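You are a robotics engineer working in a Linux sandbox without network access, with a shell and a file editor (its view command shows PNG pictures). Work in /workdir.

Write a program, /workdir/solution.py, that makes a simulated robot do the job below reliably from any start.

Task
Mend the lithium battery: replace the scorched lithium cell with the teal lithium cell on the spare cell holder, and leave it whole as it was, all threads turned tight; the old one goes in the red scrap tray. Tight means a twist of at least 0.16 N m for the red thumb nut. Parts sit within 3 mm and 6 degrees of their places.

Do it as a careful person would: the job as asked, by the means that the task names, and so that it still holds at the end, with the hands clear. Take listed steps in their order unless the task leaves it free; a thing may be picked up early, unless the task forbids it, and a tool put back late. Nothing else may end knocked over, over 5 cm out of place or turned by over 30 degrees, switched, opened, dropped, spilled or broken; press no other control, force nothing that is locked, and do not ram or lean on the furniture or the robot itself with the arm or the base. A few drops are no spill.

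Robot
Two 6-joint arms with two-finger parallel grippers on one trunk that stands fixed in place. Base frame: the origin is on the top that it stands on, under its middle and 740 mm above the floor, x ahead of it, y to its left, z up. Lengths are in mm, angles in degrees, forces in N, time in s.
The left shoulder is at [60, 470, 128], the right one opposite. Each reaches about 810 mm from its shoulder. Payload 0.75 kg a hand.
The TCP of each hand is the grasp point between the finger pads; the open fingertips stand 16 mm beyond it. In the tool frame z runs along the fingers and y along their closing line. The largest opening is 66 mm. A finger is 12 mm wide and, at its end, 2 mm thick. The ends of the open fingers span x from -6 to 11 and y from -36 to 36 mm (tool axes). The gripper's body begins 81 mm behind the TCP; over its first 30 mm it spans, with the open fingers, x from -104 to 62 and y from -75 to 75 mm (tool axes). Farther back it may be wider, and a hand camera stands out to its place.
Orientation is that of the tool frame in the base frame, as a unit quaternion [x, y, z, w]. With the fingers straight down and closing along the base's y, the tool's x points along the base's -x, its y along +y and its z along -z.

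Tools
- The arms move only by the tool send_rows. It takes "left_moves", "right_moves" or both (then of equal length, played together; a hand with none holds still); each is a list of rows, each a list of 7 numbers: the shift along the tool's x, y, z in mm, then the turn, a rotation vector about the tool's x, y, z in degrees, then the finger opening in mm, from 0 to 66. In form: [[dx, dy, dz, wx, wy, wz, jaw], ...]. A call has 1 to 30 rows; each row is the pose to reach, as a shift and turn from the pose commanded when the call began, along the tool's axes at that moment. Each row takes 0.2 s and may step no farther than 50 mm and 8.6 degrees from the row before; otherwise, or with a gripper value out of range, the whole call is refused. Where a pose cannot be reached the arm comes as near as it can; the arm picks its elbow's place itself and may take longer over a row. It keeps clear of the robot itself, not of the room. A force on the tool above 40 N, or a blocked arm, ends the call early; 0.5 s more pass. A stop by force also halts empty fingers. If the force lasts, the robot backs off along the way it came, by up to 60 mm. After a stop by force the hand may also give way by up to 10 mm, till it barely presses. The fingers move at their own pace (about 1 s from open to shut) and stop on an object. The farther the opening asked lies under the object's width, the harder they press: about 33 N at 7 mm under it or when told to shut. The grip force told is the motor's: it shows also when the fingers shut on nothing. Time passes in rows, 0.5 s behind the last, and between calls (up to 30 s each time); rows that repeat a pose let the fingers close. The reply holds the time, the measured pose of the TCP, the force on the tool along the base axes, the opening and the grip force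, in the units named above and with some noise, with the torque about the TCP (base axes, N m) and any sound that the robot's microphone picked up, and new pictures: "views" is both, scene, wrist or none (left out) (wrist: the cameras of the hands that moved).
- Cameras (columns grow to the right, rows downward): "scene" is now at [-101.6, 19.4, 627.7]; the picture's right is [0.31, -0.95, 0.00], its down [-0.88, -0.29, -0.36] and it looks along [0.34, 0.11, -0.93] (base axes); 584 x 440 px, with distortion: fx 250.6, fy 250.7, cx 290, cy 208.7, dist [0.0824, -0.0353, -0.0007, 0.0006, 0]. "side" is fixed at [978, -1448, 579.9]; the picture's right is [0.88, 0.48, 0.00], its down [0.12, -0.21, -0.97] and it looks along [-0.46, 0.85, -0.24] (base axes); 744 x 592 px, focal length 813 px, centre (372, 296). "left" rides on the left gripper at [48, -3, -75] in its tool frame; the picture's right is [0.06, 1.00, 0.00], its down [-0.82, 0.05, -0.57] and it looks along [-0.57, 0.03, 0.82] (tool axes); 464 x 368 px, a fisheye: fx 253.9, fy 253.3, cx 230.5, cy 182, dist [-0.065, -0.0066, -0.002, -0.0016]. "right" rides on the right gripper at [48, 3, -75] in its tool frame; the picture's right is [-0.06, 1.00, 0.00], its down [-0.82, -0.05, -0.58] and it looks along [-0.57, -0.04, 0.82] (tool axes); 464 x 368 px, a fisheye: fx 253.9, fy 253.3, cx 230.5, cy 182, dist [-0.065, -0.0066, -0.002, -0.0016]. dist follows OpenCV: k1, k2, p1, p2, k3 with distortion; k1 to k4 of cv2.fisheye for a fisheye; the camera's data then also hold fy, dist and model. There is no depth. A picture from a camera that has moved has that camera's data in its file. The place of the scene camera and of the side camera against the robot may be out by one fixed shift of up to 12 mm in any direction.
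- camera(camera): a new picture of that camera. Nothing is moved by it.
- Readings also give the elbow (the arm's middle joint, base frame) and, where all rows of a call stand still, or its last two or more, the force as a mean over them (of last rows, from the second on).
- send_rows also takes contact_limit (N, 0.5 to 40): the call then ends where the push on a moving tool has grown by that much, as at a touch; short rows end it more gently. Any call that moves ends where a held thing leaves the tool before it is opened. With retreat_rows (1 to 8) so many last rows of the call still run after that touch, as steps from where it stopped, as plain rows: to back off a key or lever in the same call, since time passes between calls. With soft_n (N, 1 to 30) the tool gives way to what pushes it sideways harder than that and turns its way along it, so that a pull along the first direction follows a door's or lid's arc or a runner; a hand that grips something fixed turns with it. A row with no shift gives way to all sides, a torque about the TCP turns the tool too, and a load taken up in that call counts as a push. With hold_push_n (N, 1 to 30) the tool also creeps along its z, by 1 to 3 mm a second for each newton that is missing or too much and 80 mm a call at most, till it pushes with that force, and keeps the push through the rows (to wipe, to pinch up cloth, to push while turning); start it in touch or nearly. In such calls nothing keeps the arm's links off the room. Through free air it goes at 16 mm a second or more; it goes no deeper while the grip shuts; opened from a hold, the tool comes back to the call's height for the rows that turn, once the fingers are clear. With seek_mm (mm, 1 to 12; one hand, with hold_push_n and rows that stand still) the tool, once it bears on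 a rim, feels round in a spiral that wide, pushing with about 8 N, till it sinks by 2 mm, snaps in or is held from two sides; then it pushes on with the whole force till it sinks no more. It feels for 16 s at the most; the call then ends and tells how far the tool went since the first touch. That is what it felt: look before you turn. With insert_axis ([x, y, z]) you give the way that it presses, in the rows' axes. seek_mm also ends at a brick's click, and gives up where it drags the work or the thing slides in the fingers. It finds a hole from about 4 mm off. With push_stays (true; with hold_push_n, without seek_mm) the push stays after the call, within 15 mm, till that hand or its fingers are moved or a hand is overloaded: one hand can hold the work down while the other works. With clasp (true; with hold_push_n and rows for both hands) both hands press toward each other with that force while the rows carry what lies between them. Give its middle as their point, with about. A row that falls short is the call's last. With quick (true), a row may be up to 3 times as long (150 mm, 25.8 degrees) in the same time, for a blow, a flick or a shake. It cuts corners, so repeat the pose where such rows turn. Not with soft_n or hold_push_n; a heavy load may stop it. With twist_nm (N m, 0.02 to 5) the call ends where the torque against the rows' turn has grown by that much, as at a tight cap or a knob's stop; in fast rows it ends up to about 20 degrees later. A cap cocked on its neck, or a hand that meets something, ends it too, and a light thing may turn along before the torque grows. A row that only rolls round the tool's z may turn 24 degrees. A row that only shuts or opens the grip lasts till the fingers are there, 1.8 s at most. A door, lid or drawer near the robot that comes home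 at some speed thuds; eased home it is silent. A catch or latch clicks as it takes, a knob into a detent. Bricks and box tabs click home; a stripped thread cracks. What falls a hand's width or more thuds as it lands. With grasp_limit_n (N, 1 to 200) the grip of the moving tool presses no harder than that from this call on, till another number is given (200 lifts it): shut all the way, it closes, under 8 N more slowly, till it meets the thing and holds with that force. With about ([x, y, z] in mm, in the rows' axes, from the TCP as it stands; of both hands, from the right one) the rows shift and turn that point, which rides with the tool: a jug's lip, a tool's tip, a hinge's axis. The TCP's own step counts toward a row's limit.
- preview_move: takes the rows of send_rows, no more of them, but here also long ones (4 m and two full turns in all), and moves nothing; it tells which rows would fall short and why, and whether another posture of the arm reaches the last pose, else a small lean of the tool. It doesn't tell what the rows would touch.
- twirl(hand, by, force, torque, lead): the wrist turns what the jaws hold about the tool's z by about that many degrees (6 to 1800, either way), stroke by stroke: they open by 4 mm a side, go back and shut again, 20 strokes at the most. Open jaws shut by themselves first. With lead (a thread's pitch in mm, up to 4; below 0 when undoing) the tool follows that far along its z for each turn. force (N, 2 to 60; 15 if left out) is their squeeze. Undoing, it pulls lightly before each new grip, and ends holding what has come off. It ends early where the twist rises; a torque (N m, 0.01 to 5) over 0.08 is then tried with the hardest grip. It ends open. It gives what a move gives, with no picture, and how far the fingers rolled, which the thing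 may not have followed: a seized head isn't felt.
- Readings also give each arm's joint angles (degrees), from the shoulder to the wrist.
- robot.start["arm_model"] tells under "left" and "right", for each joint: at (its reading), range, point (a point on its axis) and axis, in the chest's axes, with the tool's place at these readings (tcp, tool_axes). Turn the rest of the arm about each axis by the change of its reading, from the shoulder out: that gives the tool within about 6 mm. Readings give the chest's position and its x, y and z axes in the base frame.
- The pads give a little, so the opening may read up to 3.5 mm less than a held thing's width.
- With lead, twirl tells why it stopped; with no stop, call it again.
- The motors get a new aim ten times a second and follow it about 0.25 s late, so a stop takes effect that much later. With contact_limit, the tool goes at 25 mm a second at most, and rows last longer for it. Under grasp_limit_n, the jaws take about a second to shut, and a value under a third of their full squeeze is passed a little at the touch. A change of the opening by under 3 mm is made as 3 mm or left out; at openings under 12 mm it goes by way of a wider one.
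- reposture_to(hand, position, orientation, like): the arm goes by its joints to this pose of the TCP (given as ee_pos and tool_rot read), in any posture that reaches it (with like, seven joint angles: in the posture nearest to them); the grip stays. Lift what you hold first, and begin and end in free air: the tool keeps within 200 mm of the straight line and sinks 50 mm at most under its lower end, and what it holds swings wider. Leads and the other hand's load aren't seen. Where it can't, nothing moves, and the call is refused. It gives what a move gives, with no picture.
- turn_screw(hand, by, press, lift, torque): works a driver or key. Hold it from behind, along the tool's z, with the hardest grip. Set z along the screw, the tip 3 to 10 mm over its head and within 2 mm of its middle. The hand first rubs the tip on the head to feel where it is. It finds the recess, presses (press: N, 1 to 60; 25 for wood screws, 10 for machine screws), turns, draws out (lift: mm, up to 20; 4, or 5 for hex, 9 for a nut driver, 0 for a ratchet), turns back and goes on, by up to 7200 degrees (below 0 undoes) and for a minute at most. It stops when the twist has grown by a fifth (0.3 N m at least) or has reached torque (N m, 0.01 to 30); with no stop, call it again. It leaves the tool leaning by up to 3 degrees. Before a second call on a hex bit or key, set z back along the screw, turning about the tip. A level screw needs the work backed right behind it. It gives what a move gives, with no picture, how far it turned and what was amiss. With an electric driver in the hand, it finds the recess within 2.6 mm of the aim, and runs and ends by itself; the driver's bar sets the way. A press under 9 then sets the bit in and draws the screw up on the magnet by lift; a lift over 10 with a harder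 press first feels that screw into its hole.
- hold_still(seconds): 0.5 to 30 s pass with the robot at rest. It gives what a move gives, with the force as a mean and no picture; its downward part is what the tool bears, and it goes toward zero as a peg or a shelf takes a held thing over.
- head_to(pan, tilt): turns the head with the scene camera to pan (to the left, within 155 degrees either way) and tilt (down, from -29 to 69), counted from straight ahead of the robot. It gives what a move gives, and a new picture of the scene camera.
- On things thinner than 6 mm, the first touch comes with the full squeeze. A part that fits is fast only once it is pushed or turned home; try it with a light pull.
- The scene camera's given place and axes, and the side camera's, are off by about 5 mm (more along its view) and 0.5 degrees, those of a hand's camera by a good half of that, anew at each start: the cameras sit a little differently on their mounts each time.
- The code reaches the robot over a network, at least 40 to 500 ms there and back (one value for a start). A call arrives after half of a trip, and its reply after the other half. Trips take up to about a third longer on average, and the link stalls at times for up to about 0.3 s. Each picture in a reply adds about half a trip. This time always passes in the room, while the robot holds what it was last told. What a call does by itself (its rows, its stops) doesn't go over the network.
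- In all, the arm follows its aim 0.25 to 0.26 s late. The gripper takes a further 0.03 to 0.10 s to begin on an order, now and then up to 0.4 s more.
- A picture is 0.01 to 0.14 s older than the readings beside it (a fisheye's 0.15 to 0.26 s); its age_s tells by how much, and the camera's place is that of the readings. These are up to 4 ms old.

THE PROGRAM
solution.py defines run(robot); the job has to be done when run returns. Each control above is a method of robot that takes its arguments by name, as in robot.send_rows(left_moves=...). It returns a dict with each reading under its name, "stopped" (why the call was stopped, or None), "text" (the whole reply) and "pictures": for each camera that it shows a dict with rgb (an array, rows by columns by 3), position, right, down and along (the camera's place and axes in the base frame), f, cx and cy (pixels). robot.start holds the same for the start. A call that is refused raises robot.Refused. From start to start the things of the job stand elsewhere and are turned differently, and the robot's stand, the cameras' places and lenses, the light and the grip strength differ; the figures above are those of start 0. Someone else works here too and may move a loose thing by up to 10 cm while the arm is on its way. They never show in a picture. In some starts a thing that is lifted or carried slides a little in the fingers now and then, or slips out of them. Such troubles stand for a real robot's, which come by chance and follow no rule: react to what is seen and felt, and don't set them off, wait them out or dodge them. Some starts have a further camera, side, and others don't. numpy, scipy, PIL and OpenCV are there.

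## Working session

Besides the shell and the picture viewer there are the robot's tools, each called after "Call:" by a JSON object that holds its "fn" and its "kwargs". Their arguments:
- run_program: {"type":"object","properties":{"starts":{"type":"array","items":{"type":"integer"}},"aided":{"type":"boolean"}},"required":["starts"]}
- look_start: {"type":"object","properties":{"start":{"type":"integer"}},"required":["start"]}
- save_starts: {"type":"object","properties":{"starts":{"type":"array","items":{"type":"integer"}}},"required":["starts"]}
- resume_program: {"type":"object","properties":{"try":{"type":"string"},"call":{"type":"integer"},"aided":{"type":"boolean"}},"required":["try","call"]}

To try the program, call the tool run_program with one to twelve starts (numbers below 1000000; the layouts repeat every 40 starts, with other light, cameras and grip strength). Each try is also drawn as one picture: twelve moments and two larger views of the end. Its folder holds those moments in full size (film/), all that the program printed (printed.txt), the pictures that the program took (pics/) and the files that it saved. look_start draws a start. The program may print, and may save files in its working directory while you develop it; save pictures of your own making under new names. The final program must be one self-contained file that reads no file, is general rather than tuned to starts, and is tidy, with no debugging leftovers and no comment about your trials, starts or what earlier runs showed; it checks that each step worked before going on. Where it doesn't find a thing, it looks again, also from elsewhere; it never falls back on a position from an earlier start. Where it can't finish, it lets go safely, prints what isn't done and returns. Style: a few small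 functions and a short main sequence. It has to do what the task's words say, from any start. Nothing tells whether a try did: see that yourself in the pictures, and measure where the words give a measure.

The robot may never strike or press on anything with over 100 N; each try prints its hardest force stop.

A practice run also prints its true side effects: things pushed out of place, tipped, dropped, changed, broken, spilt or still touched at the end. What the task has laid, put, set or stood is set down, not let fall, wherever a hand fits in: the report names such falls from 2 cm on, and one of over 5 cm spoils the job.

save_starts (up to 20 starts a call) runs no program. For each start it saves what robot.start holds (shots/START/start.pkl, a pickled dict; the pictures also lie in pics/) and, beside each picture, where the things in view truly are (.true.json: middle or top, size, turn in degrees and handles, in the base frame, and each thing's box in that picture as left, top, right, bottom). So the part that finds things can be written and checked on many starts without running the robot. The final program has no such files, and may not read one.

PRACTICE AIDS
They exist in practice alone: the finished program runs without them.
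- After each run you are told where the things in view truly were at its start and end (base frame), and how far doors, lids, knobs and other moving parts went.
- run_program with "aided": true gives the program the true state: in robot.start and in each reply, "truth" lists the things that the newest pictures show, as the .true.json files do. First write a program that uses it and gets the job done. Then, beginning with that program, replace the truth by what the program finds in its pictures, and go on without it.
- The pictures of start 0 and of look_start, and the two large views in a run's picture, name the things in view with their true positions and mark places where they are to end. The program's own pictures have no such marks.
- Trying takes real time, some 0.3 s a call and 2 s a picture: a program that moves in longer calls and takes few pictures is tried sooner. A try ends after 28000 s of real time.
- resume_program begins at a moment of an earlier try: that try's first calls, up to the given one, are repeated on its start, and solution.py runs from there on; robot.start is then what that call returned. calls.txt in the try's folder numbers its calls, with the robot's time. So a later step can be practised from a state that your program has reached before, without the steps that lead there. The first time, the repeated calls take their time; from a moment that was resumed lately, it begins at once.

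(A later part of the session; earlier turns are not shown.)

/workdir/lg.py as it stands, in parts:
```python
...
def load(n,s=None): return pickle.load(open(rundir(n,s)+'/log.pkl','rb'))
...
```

```bash
cd /workdir && cat src/arm.py src/parts.py
```

```text
from vis import *
# ---------------------------------------------------------------- the arms

JOINTS = [0, 1, 3, 4, 5, 6]
MOUNT = {'left': pose((47.6, -2.8, -75.3), (-28.07, -26.44, 83.62)),
         'right': pose((47.5, 2.75, -75.3), (-26.86, -28.52, 90.2))}
FRICTION = np.array([.12, .9, .35, .1, .12, .12])
FINGER_EDGES = np.array([[[-12.8, 0, -50.6], [-2.07, 0, 13.2]], [[-.15, 0, 16.15], [6.5, 0, 16.15]],
                         [[8.32, 3.6, 14.6], [14.46, 9.81, -10]]])
FINGER_RIM = np.array([[-18, 0, -70], [-2.5, -1, 17], [9, -1, 18], [9, 4, 18], [15, 11, -7], [18, 32, -25], [22, 60, -50]])


class Arm:
    """An arm whose joint errors are learnt from its camera and whose friction is learnt from its readings."""

    def __init__(self, robot, side):
        self.robot, self.side, self.jaw = robot, side, 66
        model, chest = robot.start['arm_model'][side], np.array(robot.start['chest position'])
        self.zero, self.limits, points, axes = (np.array(model[key])[JOINTS] for key in ('at', 'range', 'point', 'axis'))
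        self.tool = frame(model['tcp'] + chest, Rotation.from_matrix(np.transpose(model['tool_axes'])).as_matrix())
        self.signs = np.sign([axes[0, 2], 1, 1, 1, 1, axes[5] @ self.tool[:3, 2]])
        self.points, self.axes, self.zero = points + chest, unit(axes) * self.signs[:, None], self.zero * self.signs
        self.limits = np.sort(self.limits * self.signs[:, None])
        self.errors, self.mount = np.zeros(8), MOUNT[side]
        self.sag, self.doubt = np.zeros(6), 4
        self.read(robot.start)
        self.command = self.nominal(self.q)

    def chain(self, q):
        """The tool's pose at these true joint angles and its rates of change with them."""
        T, axes, points = np.eye(4), [], []
        for axis, point, angle in zip(self.axes, self.points, q - self.zero):
            axes.append(T[:3, :3] @ axis)
            points.append(apply(T, point))
            turn = pose(turn=axis * angle)
            T = T @ frame(point - apply(turn, point), turn[:3, :3])
        T = T @ self.tool
        return T, np.c_[np.radians(np.cross(axes, T[:3, 3] - points)), axes].T

    def nominal(self, q):
        return self.chain(q)[0]

    def bend(self, q, errors):
        """How far the joints truly are from their readings: offsets, and give under the arm's weight."""
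        lever = self.chain(q)[1][2, 1:3] - [-7, -5]
        return errors[:6] + np.r_[0, errors[6:] * lever, 0, 0, 0]

    def actual(self, q, errors=None):
        return self.nominal(q + self.bend(q, self.errors if errors is None else errors))

    def solve(self, goal, q, bent=True):
        for _ in range(25):
            T, rates = self.chain(q + bent * self.bend(q, self.errors))
            miss = gap(goal, T)
            if abs(miss).max() < .01:
                return q
            step = np.linalg.solve(rates.T @ rates + 1e-4 * np.eye(6), rates.T @ miss)
            q = q + step * min(1, 25 / abs(step).max())
        return None

    def joints_for(self, goal, margin=8):
        """Joint angles, elbow up and clear of their limits, for a pose of the tool; None if out of reach."""
        x, y, _ = goal[:3, 3] - self.points[0]
        q = np.array([np.degrees(np.arctan2(y, x)), 0, 90, 0, 90, 0])
        q[5] = to_vector(inv(self.nominal(q)) @ goal)[5]
        q = self.solve(goal, q)
        if q is not None:
            q[5] = (q[5] + 180) % 360 - 180
            if (q > self.limits[:, 0] + margin).all() and (q < self.limits[:, 1] - margin).all():
                return q
        return None

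    def read(self, reply):
        side = self.side
        told = frame(reply[side + '_ee_pos'], Rotation.from_quat(reply[side + '_tool_rot']).as_matrix())
        angles = np.array(reply[side + '_joint angles'])[JOINTS] * self.signs
        T, rates = self.chain(angles)
        trust = np.array([1, 1, 1, .5, .5, .5])
        self.q = angles + np.linalg.lstsq(np.r_[rates * trust[:, None], np.eye(6) * .5], np.r_[gap(told, T) * trust, np.zeros(6)], rcond=None)[0]
        self.T, self.width, self.reply = self.actual(self.q), reply[side + '_width'], reply
        return reply

    def send(self, aims, **options):
        """Sends joint aims as rows, in as many steps and calls as they need."""
        poses = [self.command]
        for aim in aims:
            last = poses[-1]
            v = to_vector(inv(last) @ self.nominal(aim))
            count = int(max(norm(v[:3]) / 45, norm(v[3:]) / 8.3)) + 1
            poses += [last @ to_pose(v * (i + 1) / count) for i in range(count)]
        for first in range(1, len(poses), 20):
            if not self.rows([to_vector(inv(self.command) @ T) for T in poses[first:first + 20]], **options):
                return False
        return True

    def resume(self):
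        """Takes up from wherever a control has left the arm."""
        self.command, self.doubt = self.nominal(self.q), 2

    def path(self, goal, q1, stride):
        """Joint angles along the straight line to the goal."""
        count = int(max(norm(goal[:3, 3] - self.T[:3, 3]) / stride, abs(q1 - self.q).max() / 7.5)) + 1
        way = []
        for t in np.arange(1, count) / count:
            q = self.q + t * (q1 - self.q)
            way.append(self.solve(frame(self.T[:3, 3] * (1 - t) + goal[:3, 3] * t, self.actual(q)[:3, :3]), q))
        return [q for q in way if q is not None] + [q1]

    def step(self, goal, stride=12, **options):
        """One straight move: each joint is led by its friction and then left at rest."""
        q1 = self.joints_for(goal, 1)
        if q1 is None:
            raise Trouble('the %s arm cannot reach %s' % (self.side, goal[:3, 3].round()))
        if abs(q1 - self.q)[1] < .3:
            q1 = self.spare_shoulder(q1)
        way = np.array([self.q] + self.path(goal, q1, stride))
        lead = np.clip(np.diff(way, axis=0) * (len(way) - 1) / .15, -1, 1) * FRICTION
        led = way[1:] + lead
        if not self.send(np.array([way[0] + lead[0], *led, led[-1], q1]) + self.sag, **options):
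            return False
        REC.notes.append(('step', len(REC.log) - 1, self.side, way[0], q1, self.q, self.sag.copy(), gap(goal, self.T)))  #DEV
        self.sag = self.sag + self.doubt / (self.doubt + 1) * np.clip(q1 - self.q, -1.5, 1.5)
        self.doubt = self.doubt / (self.doubt + 1) + .1 + norm(q1 - way[0]) / 30
        return True

    def spare_shoulder(self, q):
        """Angles for the same place that leave the shoulder, the stickiest joint, where it is."""
        rates = self.chain(q)[1] * np.array([[1], [1], [1], [.3], [.3], [.3]])
        back = self.q[1] - q[1]
        return q + np.insert(np.linalg.lstsq(np.delete(rates, 1, 1), -rates[:, 1] * back, rcond=None)[0], 1, back)

    def rows(self, rows, **options):
        """Sends rows of shift and turn with the present opening; tells whether they ran to their end."""
        self.read(self.robot.send_rows(**{self.side + '_moves': [[*map(float, row), float(self.jaw)] for row in rows]}, **options))
        if self.reply['stopped'] or 'out of reach' in self.reply['text']:
            print('   STOP', self.reply['stopped'], [l for l in self.reply['text'].split('\n') if 'out of reach' in l])  #DEV
            self.resume()
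            return False
        self.command = self.command @ to_pose(np.array(rows[-1], float))
        return True

    def roll(self, angle, jaw, pace=23.5, **options):
        """Sets the fingers, then turns the wrist alone; above 0 is clockwise from above."""
        first, self.jaw = [0] * (jaw != self.jaw), jaw
        turns = np.linspace(0, angle, int(abs(angle) / pace) + 2)[1:]
        return self.rows([[0, 0, 0, 0, 0, turn] for turn in [*first, *turns, angle]], **options)

    def torques(self):
        """The motors' torques beyond the arm's weight, in N m."""
        T, rates = self.chain(self.q)
        force, moment = (np.array(self.reply[self.side + key]) for key in ('_wrist_force', '_moment'))
        at_wrist = rates[:3] + np.radians(np.cross(rates[3:].T, -200 * T[:3, 2])).T
        return -np.degrees(at_wrist.T @ force) / 1000 - rates[3:].T @ moment

    def move(self, goal, within=4, stride=30):
        """Goes to the goal and corrects until the tool is that near."""
        for _ in range(6):
            self.step(goal, stride)
            if norm(gap(goal, self.T) * [1, 1, .6, .7, .7, 1]) < within:
                return

    def grip(self, jaw, **options):
        self.jaw = jaw
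        self.rows(np.zeros((1, 6)), **options)

    def view(self):
        """A picture of the hand's camera, with the fingers masked."""
        if self.side not in self.reply['pictures'] or self.reply is self.robot.start:
            self.grip(self.jaw, views='wrist')
        view = View(self.reply['pictures'][self.side], self.T @ self.mount)
        rim = np.linspace(FINGER_RIM[:-1], FINGER_RIM[1:], 6, axis=1).reshape(-1, 3) + [0, self.width / 2, 0]
        for side in (1, -1):
            pixels = view.pixels(apply(inv(self.mount), rim * [1, side, 1]))
            corners = [[230 + side * 400, pixels[-1, 1]], [230 + side * 400, 500], [pixels[0, 0], 500]]
            cv2.fillPoly(view.mask, [np.r_[pixels, corners].astype(np.int32)], 0)
        return view

    def find_mount(self, view):
        """Places the camera on the hand by the outline of the open fingers; gives the match."""
        points = np.linspace(FINGER_EDGES[:, 0], FINGER_EDGES[:, 1], 24, axis=1).reshape(-1, 3) + [0, 33, 0]
        directions = np.repeat(unit(FINGER_EDGES[:, 1] - FINGER_EDGES[:, 0]), 24, 0)
        edges = np.r_[points, points * [1, -1, 1]], np.r_[directions, directions * [-1, 1, -1]], np.full((144, 3), -.577)
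        prior = inv(MOUNT[self.side])
        T = view.search(edges, prior @ np.array([pose(v) for v in grid(span(8, 1), span(6, 1), span(9, 3))]), 1.5)
        camera = MOUNT[self.side][:3, 3]
        edges = (edges[0] - camera, *edges[1:])
        T, match, _ = view.refine(lambda T: edges, prior @ pose(camera), [6, 6, 8, .6, .6, .6], T @ pose(camera), (4, 3, 2, 1.5))
        return pose(camera) @ inv(T), match

    def calibrate(self, sights, guess):
        """Finds the joint errors from sights (joint angles, pose in the camera, weight) of one thing on the bench."""
        floor = np.diag([.3, .3, .4, .15, .15, .1]) ** 2
        roots = [np.linalg.cholesky(np.linalg.inv(np.linalg.inv(w + 1e-3 * np.eye(6)) + floor)).T for _, _, w in sights]

        def miss(x):
            thing, mount = flat(x[14], x[15], 0, x[16]), to_pose(x[8:14]) @ self.first_mount
            misses = [root @ to_vector(inv(self.actual(q, x[:8]) @ mount @ T) @ thing) for (q, T, _), root in zip(sights, roots)]
            return np.concatenate(misses + [x[:14] / [1, 1.5, 1.5, 2, 3, 2, .1, .1, .3, .3, .3, .7, .7, .7]])

        x = least_squares(miss, np.r_[self.errors, np.zeros(6), guess[:2, 3], yaw_of(guess)], loss='soft_l1', f_scale=2, max_nfev=30).x
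        self.errors, self.mount = x[:8], to_pose(x[8:14]) @ self.first_mount
        self.T = self.actual(self.q)
        self.cal = x  #DEV
        return flat(x[14], x[15], 0, x[16]), np.sqrt(np.mean(miss(x) ** 2))


class Trouble(Exception):
    """A step that did not work."""


from arm import *
SOCKETS = (-31.5, -10.5, 10.5, 31.5)
mBASE = np.array([box(0, 0, 0, 24, 170.6, 71.1, DARK)])
mCELL = np.array([rod(0, 0, 0, 65, 18.4, TEAL), rod(0, 0, 65, 65.1, 14.9, WHITE)])
mSPACER = np.array([box(0, 0, 0, 13, 139.8, 30.3, ORANGE)] + [rod(x, 0, 13, 13.1, 11.55, GREY) for x in SOCKETS])
mBOARD = np.array([box(0, 0, 4, 6.5, 139.8, 27.3, BLUE), box(0, 0, 6.5, 18, 31.9, 18, BEIGE)]
                 + [box(x, y, 6.5, 6.8, 5.6, 5.6, BLACK) for x in (34, -34) for y in (6, -6)]
                 + [box(x, 0, 6.5, 6.7, 24, 2.1, BRASS) for x in (32.2, -32.2)])
mHOOD = np.array([box(0, 0, 0, 36, 152.4, 40.7, GREY)] + [box(7 * i, 0, 36, 36.2, 2, 24, BLACK) for i in range(-5, 6)])
mNUT = np.array([rod(0, 0, 5.6, 12.9, 23.2, RED), rod(0, 0, 12.9, 13, 5.2, BLACK)])
def moved(shape, x, z):
    return shape + [0, x, 0, z, 0, 0, 0, 0, 0, 0]
def level(T,z=None): return flat(*T[:2,3],T[2,3] if z is None else z,yaw_of(T))
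```

```bash
cd /workdir && cat src/exp3.py src/exp5.py src/exp6.py src/exp8.py src/rec.py mkres.py sc.py t8.py
```

```text
from arm import *
HOOD=[box(0,0,56.3,96,152.5,41,GREY)]; SLOTS=[box(7*i,0,96,96.2,2,24,BLACK) for i in range(-5,6)]
def nut(x): return [rod(x,0,101.5,108.9,23.15,RED),rod(x,0,108.9,109,5.3,BLACK)]
BASE=[box(0,0,0,24,170.6,71.3,DARK)]
def truth(name,rep=None):
    return [t for t in (rep or REC.last)['truth'] if name in t['name']]
def tell(a,tag=''):
    r=a.reply; print(tag,'stop',r['stopped'],'T',a.T[:3,3],'yaw %.1f'%yaw_of(a.T@DOWN),'w',a.width,'F',r[a.side+'_wrist_force'],'M',r[a.side+'_moment'])
def extra(a):
    print('   TEXT',[l for l in a.reply['text'].split('\n') if not l.startswith(('left_','right_','chest','head','time'))])
def over(a,P,yaw,h,ang=15):
    return flat(*P[:3],yaw)@pose((48-(h+75)*np.tan(np.radians(ang)),0,h))@DOWN
def snapshot(a,tag):
    v=a.view(); REC.notes.append(('view',len(REC.log)-1,a.side,tag,v.T,a.T,a.mount,v.mask)); return v
def locate(a,parts,B,reach=12,turn=4,tag='',slack=[30,30,10,4,4,8]):
    v=snapshot(a,tag); T,m=v.fit(np.array(parts),B,reach,turn,slack)
    if tag=='cal': T,m=max([v.fit(np.array(parts),T@pose((0,0,100),(x,y,0))@pose((0,0,-100)),3,1,slack) for x,y in grid(span(4.5,4.5),span(4.5,4.5))],key=lambda r:r[1])
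    if len(parts)>1 and parts[0]==HOOD[0]: T,m=v.fit(np.array(parts+SLOTS),T,0,0,slack)
    print('fit',tag,to_vector(inv(B)@T),'%.2f'%m); return v,T,m
def setup(robot):
    t=truth('battery base',robot.start)[0]; B=flat(*t['centre'][:2],0,t['yaw'])
    side='right' if B[1,3]<20 else 'left'; arms={s:Arm(robot,s) for s in ('left','right')}
    for s,k in (('left',1),('right',-1)):
        a=arms[s]; a.move(flat(230,380*k,330,-20*k)@DOWN,30)
    a=arms[side]; a.mount,m=a.find_mount(a.view()); a.first_mount=a.mount; print('mount',gap(a.mount,MOUNT[side]),m)
    y0=yaw_of(B); y0=min((y0,y0+180),key=lambda y:abs((a.joints_for(flat(*B[:2,3],200,y)@DOWN,-20))[5]))
    B=flat(*B[:2,3],0,y0); sights=[]; G=B; allp=HOOD+nut(-60)+nut(60)+BASE
    for dy,h,ang in ((0,110,20),(0,65,22),(60,100,12),(-60,100,12),(0,150,25)):
        a.move(over(a,apply(B,(0,0,96)),y0+dy,h,ang),10)
        v,T,m=locate(a,allp,B,30 if not sights else 12,8 if not sights else 4,'cal')
        sights.append((a.q,inv(v.T)@T,v.weight)); B,rms=a.calibrate(sights,T); 
    print(a.cal,rms); print('truth',G[:3,3],yaw_of(G))
    return arms,a,B

NUT=np.array([rod(0,0,5.5,12.9,23.15,RED),rod(0,0,12.9,13,5.3,BLACK)])
def brief(name,near=None):
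    L=truth(name)
    if not L: return '-'
    t=min(L,key=lambda t:0 if near is None else norm(np.array(t['centre'][:2])-near[:2,3]))
    return '%s %s y%s t%s'%(t['centre'],t['foot_top_z'],t['yaw'],t['tilt'])
def spin(a,N,q6,dz=18.5):
    G=flat(*N[:3,3])@pose((0,0,dz))@DOWN; q=a.joints_for(G,-90)
    return G@pose(turn=(0,0,q6-q[5]))
def centre(a,N,q6,tag='stroke'):
    v=snapshot(a,tag); T,m=v.fit(NUT,N,4,0,[5,5,.8,.3,.3,.1]); 
    if m>.5: N=flat(*T[:3,3])
    G=spin(a,N,q6)
    if norm(gap(G,a.T)[:3]*[1,1,.5])>.8: a.move(G,.9)
    return N,m

def state(arms,**k): REC.notes.append(('state',len(REC.log)-1,{s:{n:v for n,v in a.__dict__.items() if n not in('robot','reply')} for s,a in arms.items()},k)); print('STATE at call',len(REC.log)-1)
def run(robot):
    arms,a,B=setup(robot); y0=yaw_of(B); allp=HOOD+nut(-60)+nut(60)+BASE; k=1 if a.side=='left' else -1
    for x in (60,-60):
        N=B@pose((x,0,96)); a.jaw=66; a.move(raised(spin(a,N,160),35),3); v,T,m=locate(a,allp,B,4,1,'nut',[5,5,3,.5,.5,2]); N=flat(*apply(T,(x,0,96))); allp=HOOD+nut(-60)+BASE
        a.jaw=38; a.move(raised(spin(a,N,160),16),1.5); a.move(spin(a,N,160),1.5,8)
        for i in range(7):
            N,m=centre(a,N,160); t0=a.reply['time']
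            if m<.5: return
            a.roll(-320,0,grasp_limit_n=20); N=raised(N,min(.7,100.3-N[2,3])); w=a.width; q=a.q[5]
            if i<6: a.roll(160-a.q[5],38,views='wrist'); print(i,w,q,a.q[5],a.reply['time']-t0,a.reply['stopped'],brief('nut',N),brief('base'))
        G=a.T; a.step(raised(G,10),5); snapshot(a,'lift nut'); print(brief('nut',N),brief('base')); a.step(raised(G,40))
        P=flat(110+x*.5,170*k,18.5,0)@DOWN; P=spin(a,raised(P,-18.5),-100)
        a.move(raised(P,140),10); a.move(raised(P,12),3); snapshot(a,'held nut'); a.step(raised(P,-1),5); tell(a,'park'); a.grip(40); a.step(raised(P,30)); a.jaw=66; snapshot(a,'parked nut'); print(brief('nut',P)); a.move(raised(P,140),10)
    for dy,h,ang in ((60,70,12),(0,60,22)):
        a.move(over(a,apply(B,(0,0,96)),y0+dy,h,ang),10); v,T,m=locate(a,HOOD+BASE,B,tag='hood',slack=[9,9,3,.5,.5,3])
    B=flat(*T[:2,3],0,yaw_of(T)); state(arms,B=B)
    G=B@pose((0,0,92))@DOWN; a.move(raised(G,30),1.5); a.move(G,1.2,8); a.grip(0,grasp_limit_n=200); tell(a,'hood grip'); snapshot(a,'hood held')
    for h in (6,12,20,35,60): a.step(raised(G,h),6); tell(a,'lift'); snapshot(a,'hood held'); print(brief('hood'),brief('base'))
    P=flat(30,260*k,92-60,y0)@DOWN
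    a.move(raised(P,120),10); snapshot(a,'hood held'); a.move(raised(P,15),3); a.step(P,6); tell(a,'park'); a.grip(66); a.move(raised(P,60)); snapshot(a,'parked hood'); print(brief('hood')); a.move(raised(P,140),10)
    for dy,h,ang in ((0,60,22),(0,30,22),(45,40,15),(90,40,8),(90,40,-8),(-45,40,15),(-90,40,8),(0,100,22)):
        G=over(a,apply(B,(0,0,96)),y0+dy,h,ang)
        if a.joints_for(G) is not None: a.move(G,10); snapshot(a,'board')
    print([t for t in REC.last['truth'] if not any(w in t['name'] for w in ('cloth','leaflet','tray','holder'))]); state(arms,B=B)
def grab(a,shape,P,tz,jaw,tag):
    a.jaw=jaw; G=raised(P,tz)@DOWN; a.move(raised(G,45),4)
    v=snapshot(a,tag+' hover'); T,m=v.fit(shape,P,15,6,[9,9,2,.7,.7,4]); print('found',to_vector(inv(P)@T),m); P=level(T,(T[2,3]+P[2,3])/2)
    G=raised(P,tz)@DOWN; a.move(raised(G,14),1.5); a.move(G,1.5,8); a.grip(0,grasp_limit_n=200); H=inv(a.T)@P; a.step(raised(a.T,12),6)
    return in_hand(a,shape,H,tag)
def in_hand(a,shape,H,tag):
    v=snapshot(a,tag+' held'); T,m=v.fit(shape,a.T@H,3,1,[5,3,4,2,4,2]); H=inv(a.T)@T; print('   in hand',to_vector(DOWN@H),'%.2f'%m,a.width); return H
def peek(a,shape,H,B,stack,z,side=1):
    a.move(B@pose((0,28*side,z))@inv(H),3); v=snapshot(a,'peek'); T,m=v.fit(stack,B,8,3,[9,9,2,.7,.7,4],[(shape,a.T@H)])
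    print('peek',to_vector(inv(B)@T),'%.2f'%m); return T
def rel(a,H,B): return to_vector(inv(B)@a.T@H)
def run(robot):
    arms,k=restore(robot); a=arms['right']; B=k['B']; y0=yaw_of(B)
    stack=np.vstack([mBASE]+[moved(mCELL,x,8) for x in SOCKETS])
    P=raised(B,64); a.move(raised(P,100)@DOWN,10)
    H=grab(a,mSPACER,P,19,45,'spacer'); a.step(raised(a.T,20),6); a.step(raised(a.T,25),6); H=in_hand(a,mSPACER,H,'spacer')
    for side in (1,-1,1): T=peek(a,mSPACER,H,B,stack,112,side)
    B=flat(*apply(T,(0,0,90))[:2],0,yaw_of(T)); state(arms,B=B,H=H)
    for dx,dy,dyaw in ((0,0,0),(1,0,0),(-1,0,0),(0,1,0),(0,-1,0),(2,0,0),(-2,0,0),(0,2,0),(0,-2,0),(0,0,1),(0,0,-1),(0,3,0),(3,0,0)):
        G=B@flat(dx,dy,0,dyaw); a.move(raised(G,108)@inv(H),.8,8); r0=rel(a,H,B); a.step(raised(G,93)@inv(H),2); r1=rel(a,H,B); print((dx,dy,dyaw),r0,r1,a.torques()); H1=in_hand(a,mSPACER,H,'down'); print('      part',rel(a,H1,B),brief('base'))
        a.step(raised(a.T,112-r1[2]),6); H=in_hand(a,mSPACER,H1,'up'); T=peek(a,mSPACER,H,B,stack,112); B=flat(*apply(T,(0,0,90))[:2],0,yaw_of(T))


import pickle as _pickle, traceback as _tb
np.set_printoptions(precision=2, suppress=True, linewidth=200)
class Recorder:
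    def __init__(s, robot):
        s.r, s.start, s.Refused, s.log, s.notes = robot, robot.start, robot.Refused, [], []
        s.log.append(('start', {}, s.lean(robot.start))); s.truth = {}; s.last = robot.start
    def lean(s, rep):
        rep = dict(rep)
        rep['pictures'] = {k: {a: (cv2.imencode('.png', b)[1] if a == 'rgb' else b) for a, b in p.items()} for k, p in rep.get('pictures', {}).items()}
        return rep
    def __getattr__(s, name):
        def call(**k):
            rep = getattr(s.r, name)(**k)
            s.log.append((name, k, s.lean(rep))); s.last = rep
            return rep
        return call
_run = run
def run(robot):
    global REC
    REC = Recorder(robot)
    try:
        _run(REC)
    except BaseException:
        print(_tb.format_exc())
    finally:
        _pickle.dump((REC.log, REC.notes), open('log.pkl', 'wb'))
import sys,base64
from lg import *
n,s,call=map(int,sys.argv[1:4])
log,notes=load(n,s)
st=[x for x in notes if x[0]=='state' and x[1]==call][-1]
for d in st[2].values(): d.setdefault('signs',np.ones(6))
open('src/saved.py','w').write('''import pickle as _p, base64 as _b
SAVED=_p.loads(_b.b64decode(%r))
def restore(robot):
    arms={}
    for s,d in SAVED[0].items():
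        a=arms[s]=Arm.__new__(Arm); a.__dict__.update(d); a.robot=robot; a.reply=robot.start
    return arms,SAVED[1]
def state(arms,**k): REC.notes.append(('state',len(REC.log)-1,{s:{n:(v.copy() if hasattr(v,'copy') else v) for n,v in a.__dict__.items() if n not in('robot','reply')} for s,a in arms.items()},k)); print('STATE at call',len(REC.log)-1)
'''%base64.b64encode(pickle.dumps((st[2],st[3]))).decode())
from lg import *
from vis import *
import json
def scene(s):
    st=pickle.load(open(f'/workdir/shots/{s}/start.pkl','rb')); T={}
    for f in glob.glob(f'/workdir/shots/{s}/pics/*.true.json'):
        for o in json.load(open(f))['things']:
            if 'top' in o and 'centre' not in o and 'tray' in o['name']: o=dict(o,centre=o['top'],foot_top_z=[0,28],yaw=o.get('yaw',0))
            if 'centre' in o: T[(o['name'],tuple(o['centre']))]=o
    L=list(T.values()); g=lambda n:[o for o in L if o['name']==n]
    P=lambda o:flat(*o['centre'][:2],o['foot_top_z'][0],o['yaw'])
    sp=[o for o in g('teal lithium cell') if o['foot_top_z'][0]!=8][0]
    return st,dict(battery=P(g('battery base')[0]),tray=P(max(g('red scrap tray'),key=lambda o:o['centre'][2])),holder=P((g('spare cell holder')+[sp])[0]),spare=P(sp),spare_o=sp,leaflet=P(g('battery leaflet')[0]))
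from sc import *
out={}; caps=[]
for s in range(40):
    st,t=scene(s); v=View(st['pictures']['scene']); log=np.log(v.image+8)
    gr=log[...,1]-log[...,[0,2]].max(-1); lo,hi=np.percentile(gr,[75,95]); b=np.median(v.image[(gr>lo)&(gr<hi)],0)
    im=v.image*np.array(BENCH)/b
    def at(T,p): return v.sample(v.pixels(apply(inv(v.T)@T,[p])),im.astype(np.float32))[0]
    for k,T,p in (('nut',t['battery'],(60,0,107)),('hood',t['battery'],(0,0,90)),('tray',t['tray'],(0,0,4)),('holder',t['holder'],(22,0,20)),('cell',t['spare'],(0,0,38 if t['spare_o']['foot_top_z'][1]>30 else 9))):
        out.setdefault(k,[]).append(at(T,p))
    out.setdefault('bench',[]).append(b)
    u=v.pixels(apply(inv(v.T)@t['spare'],[(0,0,35)]))[0].astype(int); caps.append(cv2.resize(bgr(v)[u[1]-24:u[1]+24,u[0]-24:u[0]+24],None,fx=4.5,fy=4.5,interpolation=cv2.INTER_CUBIC))
for k,a in out.items(): a=np.array(a); print(k,np.percentile(a,[10,50,90],axis=0).round().tolist(),np.percentile(a/a.sum(1,keepdims=True),[5,50,95],axis=0).round(2).tolist())
mont(caps,'v/m.png',8,1)
```

```bash
cd /workdir && cat lg.py mont.py showtruth.py && sed -i "s/,leaflet=P(g('battery leaflet')\[0\])//" sc.py && rm -f v/m.png && python3 t8.py && ls -la v/m.png
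```

```text
import sys,pickle,glob; sys.path[:0]=['/workdir/src','/workdir']
import numpy as np, cv2
np.set_printoptions(precision=2, suppress=True, linewidth=200)
def rundir(n,s=None):
    return sorted(glob.glob('/workdir/runs/%03d_start%s'%(n,'*' if s is None else s)))[0]
def load(n,s=None): return pickle.load(open(rundir(n,s)+'/log.pkl','rb'))
def pic(log,i,cam):
    p=dict(log[i][2]['pictures'][cam]); p['rgb']=cv2.imdecode(p['rgb'],1); return p
from mont import mont
def views(n,tag=None,s=None):
    from vis import View
    log,notes=load(n,s); out=[]
    for x in notes:
        if x[0]=='view' and (tag is None or x[3].startswith(tag)):
            v=View(pic(log,x[1],x[2]),x[4]); v.tag,v.tool,v.mount,v.mask,v.i,v.rep,v.side=x[3],x[5],x[6],x[7],x[1],log[x[1]][2],x[2]; out.append(v)
    return out
def bgr(v,mask=False):
    im=v.rgb[:,:,::-1].copy()
    if mask:
        c,_=cv2.findContours(v.mask,cv2.RETR_LIST,cv2.CHAIN_APPROX_NONE); cv2.drawContours(im,c,-1,(255,255,0),1)
    return im
def dots(v,s=2):
    from geo import apply
    img=cv2.resize(bgr(v),None,fx=s,fy=s,interpolation=cv2.INTER_CUBIC)
    if hasattr(v,'last'):
        P,T,w=v.last
        for u,k in zip(v.pixels(apply(T,P)),w): cv2.circle(img,tuple(np.round(((u+.5)*s-.5)*16).astype(int)),14,(0,255,255) if k>.5 else (255,0,255),-1,cv2.LINE_AA,4)
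    return img
import sys,cv2,numpy as np,os
def mont(ims,out,cols=3,scale=1.0,labels=None):
    r=[]
    for i,a in enumerate(ims):
        if isinstance(a,str):
            lab=os.path.basename(a)[:-4]; a=cv2.imread(a)
        else: lab=labels[i] if labels else str(i)
        a=cv2.resize(a,None,fx=scale,fy=scale,interpolation=cv2.INTER_CUBIC if scale>1 else cv2.INTER_AREA)
        cv2.putText(a,lab,(5,18),0,0.55,(0,255,255),1); r.append(a)
    h=max(a.shape[0] for a in r); w=max(a.shape[1] for a in r)
    rows=-(-len(r)//cols); g=np.zeros((rows*h,min(cols,len(r))*w,3),np.uint8)
    for i,a in enumerate(r): g[i//cols*h:i//cols*h+a.shape[0],i%cols*w:i%cols*w+a.shape[1]]=a
    cv2.imwrite(out,g)
if __name__=='__main__':
    mont(sys.argv[3:],'/workdir/v/m.png',int(sys.argv[1]),float(sys.argv[2]))
import json,pickle,numpy as np
names=set()
for s in range(40):
    st=pickle.load(open(f'shots/{s}/start.pkl','rb'))
    T={}
    for c in st['pictures']:
        for o in json.load(open(f'shots/{s}/pics/000_{c}.true.json'))['things']:
            p=o.get('centre',o.get('top'))
            T[(o['name'],tuple(p) if p else None)]=o
            names.add((o['name'],tuple(o.get('size',[]))))
    def f(n,cond=lambda o:True):
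        return [(k[1][:2],o.get('yaw')) for k,o in T.items() if k[0]==n and k[1] and cond(o)]
    b=f('battery base')[0]; sc=f('scorched lithium cell')
    u=np.array([np.cos(np.radians(b[1])),np.sin(np.radians(b[1]))])
    print(s,'side' in st['pictures'],'bat',b,'sc',[round((np.array(x[0])-b[0])@u) for x in sc],'spare',f('teal lithium cell',lambda o:o['foot_top_z'][0]!=8 ),[o['foot_top_z'] for k,o in T.items() if k[0]=='teal lithium cell' and o['foot_top_z'][0]!=8],'hold',f('spare cell holder'),'tray',f('red scrap tray')[0],'leaf',f('battery leaflet'),'sh',st['arm_model']['left']['point'][0],st['arm_model']['right']['point'][0])
for n in sorted(names): print(n)
nut [[106.0, 29.0, 20.0], [190.0, 64.0, 50.0], [255.0, 110.0, 98.0]] [[0.4, 0.15, 0.1], [0.63, 0.21, 0.16], [0.75, 0.32, 0.29]]
hood [[98.0, 97.0, 88.0], [116.0, 115.0, 105.0], [129.0, 129.0, 117.0]] [[0.34, 0.34, 0.31], [0.35, 0.34, 0.31], [0.35, 0.35, 0.32]]
tray [[191.0, 69.0, 49.0], [207.0, 79.0, 57.0], [224.0, 88.0, 66.0]] [[0.57, 0.22, 0.16], [0.61, 0.23, 0.17], [0.62, 0.24, 0.19]]
holder [[184.0, 187.0, 151.0], [231.0, 229.0, 195.0], [254.0, 247.0, 212.0]] [[0.31, 0.35, 0.29], [0.36, 0.35, 0.29], [0.37, 0.39, 0.32]]
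cell [[38.0, 115.0, 91.0], [56.0, 139.0, 116.0], [95.0, 163.0, 139.0]] [[0.13, 0.39, 0.32], [0.19, 0.45, 0.37], [0.29, 0.47, 0.4]]
bench [[106.0, 125.0, 94.0], [122.0, 144.0, 108.0], [142.0, 167.0, 131.0]] [[0.31, 0.38, 0.28], [0.33, 0.39, 0.29], [0.34, 0.39, 0.3]]
-rw-r--r-- 1 agent agent 1691907 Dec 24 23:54 v/m.png
```

View /workdir/v/m.png

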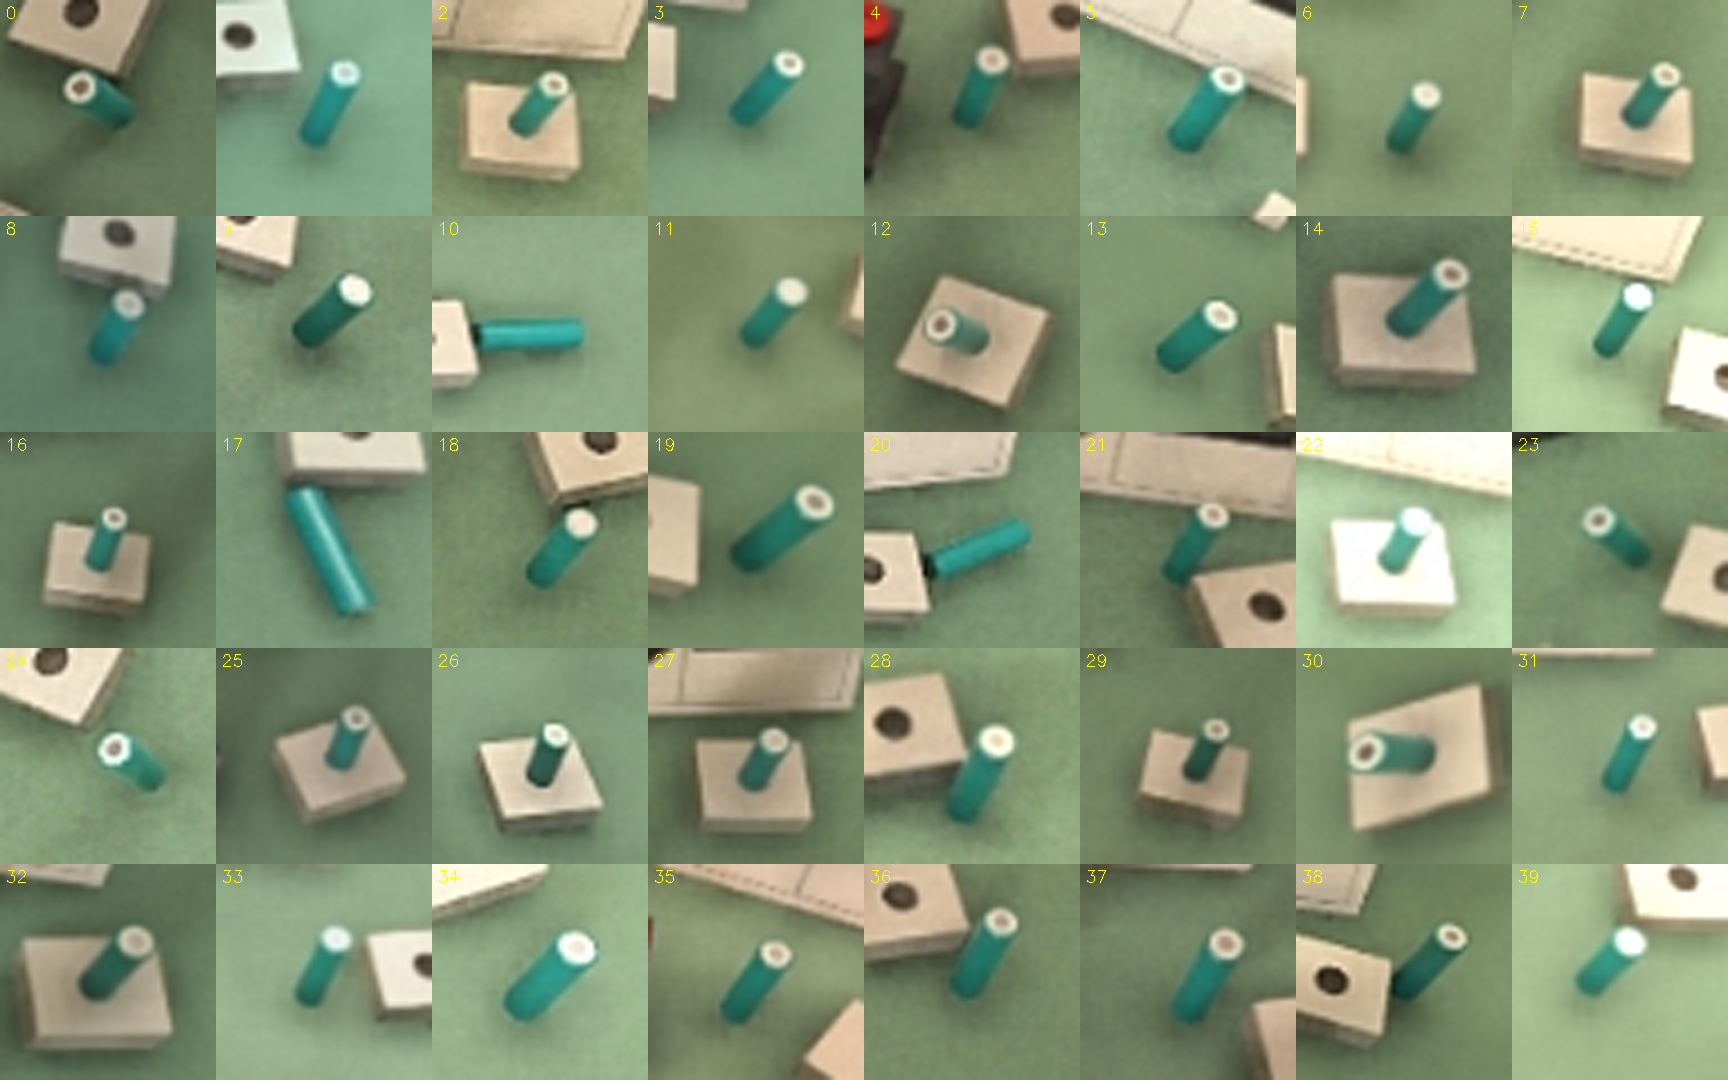

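```bash
cd /workdir && python3 showtruth.py | cut -c1-260
```

```text
0 True bat ((139.0, 150.0), 68.0) sc [11] spare [((-43.0, 235.0), 146.0)] [[0.0, 65.0]] hold [] tray ((8.0, -198.0), 88.0) leaf [] sh [60.0, 470.0, -48.0] [60.0, -470.0, -48.0]
1 True bat ((266.0, -79.0), -112.0) sc [9] spare [((233.0, -273.0), 140.0)] [[0.0, 65.0]] hold [((293.0, -240.0), -96.0)] tray ((241.0, 162.0), -81.0) leaf [((459.0, -59.0), -88.0)] sh [60.0, 470.0, -48.0] [60.0, -470.0, -48.0]
2 True bat ((164.0, 17.0), -137.0) sc [11] spare [((230.0, -263.0), -94.0)] [[4.0, 69.0]] hold [((230.0, -263.0), -94.0)] tray ((194.0, 197.0), -93.0) leaf [((393.0, -133.0), -93.0)] sh [60.0, 470.0, -48.0] [60.0, -470.0, -48.0]
3 True bat ((188.0, -25.0), -49.0) sc [11] spare [((243.0, -268.0), -115.0)] [[0.0, 65.0]] hold [((268.0, -192.0), -97.0)] tray ((261.0, 230.0), -80.0) leaf [((433.0, -78.0), -97.0)] sh [60.0, 470.0, -48.0] [60.0, -470.0, -48.0]
4 True bat ((236.0, -119.0), -124.0) sc [11] spare [((188.0, -240.0), -177.0)] [[0.0, 65.0]] hold [((229.0, -309.0), -97.0)] tray ((196.0, 200.0), -85.0) leaf [((463.0, -55.0), -89.0)] sh [60.0, 470.0, -48.0] [60.0, -470.0, -48.0]
5 True bat ((270.0, 138.0), -74.0) sc [10] spare [((337.0, -74.0), -15.0)] [[0.0, 65.0]] hold [((280.0, -140.0), -106.0)] tray ((249.0, 348.0), -78.0) leaf [((490.0, 42.0), -94.0)] sh [60.0, 470.0, -48.0] [60.0, -470.0, -48.0]
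6 True bat ((201.0, 75.0), -65.0) sc [10] spare [((218.0, -169.0), 142.0)] [[0.0, 65.0]] hold [] tray ((210.0, 366.0), -94.0) leaf [((411.0, 28.0), -87.0)] sh [60.0, 470.0, -48.0] [60.0, -470.0, -48.0]
7 True bat ((184.0, 53.0), -125.0) sc [11] spare [((252.0, -259.0), -100.0)] [[4.0, 69.0]] hold [((252.0, -259.0), -100.0)] tray ((240.0, 270.0), -90.0) leaf [((432.0, 8.0), -85.0)] sh [60.0, 470.0, -48.0] [60.0, -470.0, -48.0]
8 True bat ((229.0, 29.0), -49.0) sc [11] spare [((162.0, -230.0), -143.0)] [[0.0, 65.0]] hold [((225.0, -256.0), -115.0)] tray ((195.0, 208.0), -92.0) leaf [((453.0, -51.0), -89.0)] sh [60.0, 470.0, -48.0] [60.0, -470.0, -48.0]
9 True bat ((257.0, 90.0), -43.0) sc [11] spare [((211.0, -175.0), 108.0)] [[0.0, 65.0]] hold [((264.0, -125.0), -92.0)] tray ((271.0, 272.0), -88.0) leaf [] sh [60.0, 470.0, -48.0] [60.0, -470.0, -48.0]
10 True bat ((240.0, -50.0), -57.0) sc [11] spare [((223.0, -314.0), 178.0)] [[0.0, 18.0]] hold [((220.0, -241.0), -91.0)] tray ((191.0, 199.0), -109.0) leaf [((445.0, -133.0), -93.0)] sh [60.0, 470.0, -48.0] [60.0, -470.0, -48.0]
11 True bat ((177.0, 66.0), -143.0) sc [11] spare [((207.0, -78.0), 175.0)] [[0.0, 65.0]] hold [((259.0, -151.0), -86.0)] tray ((274.0, 335.0), -104.0) leaf [] sh [60.0, 470.0, -48.0] [60.0, -470.0, -48.0]
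12 True bat ((140.0, 20.0), 111.0) sc [11] spare [((-29.0, 221.0), 78.0)] [[4.0, 69.0]] hold [] tray ((8.0, -194.0), 102.0) leaf [] sh [60.0, 470.0, -48.0] [60.0, -470.0, -48.0]
13 True bat ((149.0, 75.0), -128.0) sc [11] spare [((252.0, -136.0), -83.0)] [[0.0, 65.0]] hold [((270.0, -214.0), -76.0)] tray ((251.0, 279.0), -112.0) leaf [((484.0, 20.0), -99.0)] sh [60.0, 470.0, -48.0] [60.0, -470.0, -48.0]
14 True bat ((64.0, -180.0), -142.0) sc [11] spare [((205.0, -316.0), -94.0)] [[4.0, 69.0]] hold [((205.0, -316.0), -94.0)] tray ((190.0, 220.0), -90.0) leaf [((397.0, -80.0), -103.0)] sh [60.0, 470.0, -48.0] [60.0, -470.0, -48.0]
15 True bat ((170.0, 43.0), -111.0) sc [10] spare [((221.0, -124.0), -146.0)] [[0.0, 65.0]] hold [((203.0, -192.0), -95.0)] tray ((193.0, 309.0), -90.0) leaf [((380.0, 45.0), -94.0)] sh [60.0, 470.0, -48.0] [60.0, -470.0, -48.0]
16 True bat ((192.0, 38.0), -41.0) sc [11] spare [((286.0, -207.0), -107.0)] [[4.0, 69.0]] hold [((286.0, -207.0), -107.0)] tray ((263.0, 237.0), -78.0) leaf [((505.0, -60.0), -87.0)] sh [60.0, 470.0, -48.0] [60.0, -470.0, -48.0]
17 True bat ((194.0, -17.0), -111.0) sc [11] spare [((165.0, -270.0), -71.0)] [[-3.0, 21.0]] hold [((232.0, -283.0), -87.0)] tray ((194.0, 170.0), -105.0) leaf [((425.0, -171.0), -88.0)] sh [60.0, 470.0, -48.0] [60.0, -470.0, -48.0]
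18 True bat ((229.0, 8.0), -94.0) sc [10] spare [((165.0, -230.0), -152.0)] [[0.0, 65.0]] hold [((235.0, -267.0), -79.0)] tray ((200.0, 204.0), -91.0) leaf [((436.0, -106.0), -88.0)] sh [60.0, 470.0, -48.0] [60.0, -470.0, -48.0]
19 True bat ((131.0, 55.0), -91.0) sc [11] spare [((216.0, -260.0), 153.0)] [[0.0, 65.0]] hold [((214.0, -197.0), -93.0)] tray ((201.0, 264.0), -86.0) leaf [] sh [60.0, 470.0, -48.0] [60.0, -470.0, -48.0]
20 True bat ((144.0, -8.0), -117.0) sc [10] spare [((224.0, -352.0), 21.0)] [[-3.0, 21.0]] hold [((207.0, -279.0), -94.0)] tray ((200.0, 179.0), -76.0) leaf [((361.0, -172.0), -86.0)] sh [60.0, 470.0, -48.0] [60.0, -470.0, -48.0]
21 True bat ((145.0, 4.0), -97.0) sc [11] spare [((289.0, -201.0), -75.0)] [[0.0, 65.0]] hold [((261.0, -240.0), -73.0)] tray ((248.0, 213.0), -100.0) leaf [((437.0, -65.0), -92.0)] sh [60.0, 470.0, -48.0] [60.0, -470.0, -48.0]
22 True bat ((262.0, 71.0), -74.0) sc [10] spare [((271.0, -123.0), -78.0)] [[4.0, 69.0]] hold [((271.0, -123.0), -78.0)] tray ((273.0, 291.0), -97.0) leaf [((440.0, -16.0), -91.0)] sh [60.0, 470.0, -48.0] [60.0, -470.0, -48.0]
23 True bat ((126.0, 151.0), 63.0) sc [11] spare [((-40.0, 300.0), -14.0)] [[0.0, 65.0]] hold [] tray ((0.0, -163.0), 124.0) leaf [] sh [60.0, 470.0, -48.0] [60.0, -470.0, -48.0]
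24 True bat ((135.0, -34.0), 104.0) sc [10] spare [((-43.0, 237.0), -120.0)] [[0.0, 65.0]] hold [] tray ((0.0, -165.0), 82.0) leaf [] sh [60.0, 470.0, -48.0] [60.0, -470.0, -48.0]
25 True bat ((192.0, -96.0), -41.0) sc [11] spare [((206.0, -249.0), -85.0)] [[4.0, 69.0]] hold [((206.0, -249.0), -85.0)] tray ((224.0, 193.0), -84.0) leaf [((419.0, -77.0), -87.0)] sh [60.0, 470.0, -48.0] [60.0, -470.0, -48.0]
26 True bat ((293.0, -73.0), -125.0) sc [10] spare [((268.0, -245.0), -88.0)] [[4.0, 69.0]] hold [((268.0, -245.0), -88.0)] tray ((277.0, 186.0), -94.0) leaf [((499.0, -144.0), -88.0)] sh [60.0, 470.0, -48.0] [60.0, -470.0, -48.0]
27 True bat ((159.0, 13.0), -118.0) sc [10] spare [((202.0, -209.0), -94.0)] [[4.0, 69.0]] hold [((202.0, -209.0), -94.0)] tray ((195.0, 320.0), -89.0) leaf [((357.0, -77.0), -92.0)] sh [60.0, 470.0, -48.0] [60.0, -470.0, -48.0]
28 True bat ((159.0, -72.0), -31.0) sc [11] spare [((208.0, -249.0), 144.0)] [[0.0, 65.0]] hold [((250.0, -220.0), -90.0)] tray ((265.0, 213.0), -96.0) leaf [((413.0, -95.0), -84.0)] sh [60.0, 470.0, -48.0] [60.0, -470.0, -48.0]
29 True bat ((125.0, 47.0), -111.0) sc [10] spare [((287.0, -243.0), -109.0)] [[4.0, 69.0]] hold [((287.0, -243.0), -109.0)] tray ((242.0, 297.0), -88.0) leaf [] sh [60.0, 470.0, -48.0] [60.0, -470.0, -48.0]
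30 True bat ((133.0, 182.0), 45.0) sc [11] spare [((-3.0, 256.0), 91.0)] [[4.0, 69.0]] hold [] tray ((8.0, -267.0), 84.0) leaf [] sh [60.0, 470.0, -48.0] [60.0, -470.0, -48.0]
31 True bat ((154.0, 49.0), -34.0) sc [11] spare [((261.0, -171.0), 118.0)] [[0.0, 65.0]] hold [((282.0, -255.0), -82.0)] tray ((241.0, 231.0), -77.0) leaf [((454.0, 10.0), -91.0)] sh [60.0, 470.0, -48.0] [60.0, -470.0, -48.0]
32 True bat ((187.0, -12.0), -113.0) sc [11] spare [((213.0, -193.0), -79.0)] [[4.0, 69.0]] hold [((213.0, -193.0), -79.0)] tray ((201.0, 320.0), -89.0) leaf [((371.0, 13.0), -89.0)] sh [60.0, 470.0, -48.0] [60.0, -470.0, -48.0]
33 True bat ((181.0, 62.0), -146.0) sc [10] spare [((271.0, -170.0), -136.0)] [[0.0, 65.0]] hold [((283.0, -237.0), -82.0)] tray ((261.0, 232.0), -103.0) leaf [((473.0, 14.0), -93.0)] sh [60.0, 470.0, -48.0] [60.0, -470.0, -48.0]
34 True bat ((204.0, 27.0), -124.0) sc [10] spare [((163.0, -270.0), 41.0)] [[0.0, 65.0]] hold [((238.0, -248.0), -72.0)] tray ((194.0, 254.0), -93.0) leaf [((458.0, -58.0), -90.0)] sh [60.0, 470.0, -48.0] [60.0, -470.0, -48.0]
35 True bat ((255.0, -25.0), -92.0) sc [11] spare [((283.0, -173.0), -148.0)] [[0.0, 65.0]] hold [((254.0, -244.0), -121.0)] tray ((276.0, 221.0), -87.0) leaf [((469.0, -114.0), -99.0)] sh [60.0, 470.0, -48.0] [60.0, -470.0, -48.0]
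36 True bat ((200.0, -38.0), -69.0) sc [11] spare [((212.0, -288.0), 92.0)] [[0.0, 65.0]] hold [((261.0, -262.0), -92.0)] tray ((251.0, 167.0), -86.0) leaf [((460.0, -123.0), -84.0)] sh [60.0, 470.0, -48.0] [60.0, -470.0, -48.0]
37 True bat ((188.0, 37.0), -55.0) sc [11] spare [((242.0, -129.0), 93.0)] [[0.0, 65.0]] hold [((222.0, -192.0), -75.0)] tray ((213.0, 289.0), -78.0) leaf [((404.0, 63.0), -86.0)] sh [60.0, 470.0, -48.0] [60.0, -470.0, -48.0]
38 True bat ((142.0, -76.0), -105.0) sc [10] spare [((269.0, -265.0), 154.0)] [[0.0, 65.0]] hold [((256.0, -216.0), -101.0)] tray ((242.0, 250.0), -85.0) leaf [((416.0, -32.0), -91.0)] sh [60.0, 470.0, -48.0] [60.0, -470.0, -48.0]
39 True bat ((180.0, 34.0), -129.0) sc [10] spare [((163.0, -241.0), 26.0)] [[0.0, 65.0]] hold [((227.0, -295.0), -87.0)] tray ((196.0, 219.0), -95.0) leaf [((447.0, -81.0), -93.0)] sh [60.0, 470.0, -48.0] [60.0, -470.0, -48.0]
('battery base', (174.0, 74.0, 104.0))
('battery leaflet', (420.0, 193.0, 265.0))
('grey battery hood', (154.0, 42.0, 36.0))
('red scrap tray', (124.0, 94.0))
('red scrap tray', (130.0, 100.0, 28.0))
('red thumb nut', (24.0, 24.0, 13.0))
('scorched lithium cell', (18.0, 18.0, 65.0))
('spare cell holder', (64.0, 52.0, 22.0))
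('teal lithium cell', (18.0, 18.0, 65.0))
('yellow polishing cloth', ())
```

```bash
cd /workdir && python3 mont.py 3 1 $(for s in 0 12 23 24 30 14 5 26 20; do echo shots/$s/pics/000_scene.png; done) && python3 -c "
import pickle
for s in range(40):
    st=pickle.load(open(f'shots/{s}/start.pkl','rb')); print(s,st['head pan, tilt'],[round(x) for x in st['pictures']['scene']['position']],end=' | ')
"
```

```text
0 [18.3, 68.8] [-102, 19, 628] | 1 [-9.6, 62.4] [-90, -12, 635] | 2 [1.2, 65.7] [-94, 1, 631] | 3 [3.9, 60.0] [-86, 5, 638] | 4 [-12.0, 62.9] [-91, -15, 634] | 5 [26.0, 55.0] [-87, 36, 645] | 6 [4.1, 58.5] [-84, 5, 640] | 7 [0.1, 61.3] [-87, 0, 636] | 8 [-7.1, 53.0] [-77, -10, 648] | 9 [17.7, 57.2] [-86, 24, 642] | 10 [-5.5, 62.1] [-89, -7, 635] | 11 [24.2, 67.4] [-102, 26, 629] | 12 [6.3, 68.8] [-99, 7, 628] | 13 [27.8, 55.6] [-89, 37, 644] | 14 [-0.1, 68.8] [-98, 0, 628] | 15 [12.0, 68.8] [-100, 13, 628] | 16 [-6.4, 65.3] [-94, -8, 632] | 17 [4.7, 65.1] [-93, 6, 632] | 18 [-2.4, 68.8] [-98, -3, 628] | 19 [10.8, 61.8] [-90, 13, 636] | 20 [-2.3, 60.9] [-87, -3, 637] | 21 [7.7, 56.5] [-82, 11, 643] | 22 [14.0, 59.8] [-88, 18, 638] | 23 [27.3, 68.8] [-105, 28, 628] | 24 [20.2, 66.5] [-99, 22, 630] | 25 [-13.9, 61.3] [-90, -18, 636] | 26 [-4.8, 46.1] [-69, -8, 658] | 27 [-3.6, 64.0] [-91, -4, 633] | 28 [-10.0, 68.8] [-99, -11, 628] | 29 [-3.7, 61.1] [-87, -5, 637] | 30 [-15.4, 68.8] [-101, -16, 628] | 31 [1.7, 68.8] [-98, 2, 628] | 32 [10.5, 68.8] [-100, 11, 628] | 33 [4.2, 63.7] [-91, 5, 633] | 34 [-0.6, 63.2] [-90, -1, 634] | 35 [11.8, 62.7] [-91, 14, 635] | 36 [-10.3, 60.7] [-88, -13, 637] | 37 [9.1, 68.8] [-99, 10, 628] | 38 [8.7, 60.5] [-87, 11, 637] | 39 [5.0, 60.6] [-87, 6, 637] | 
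```

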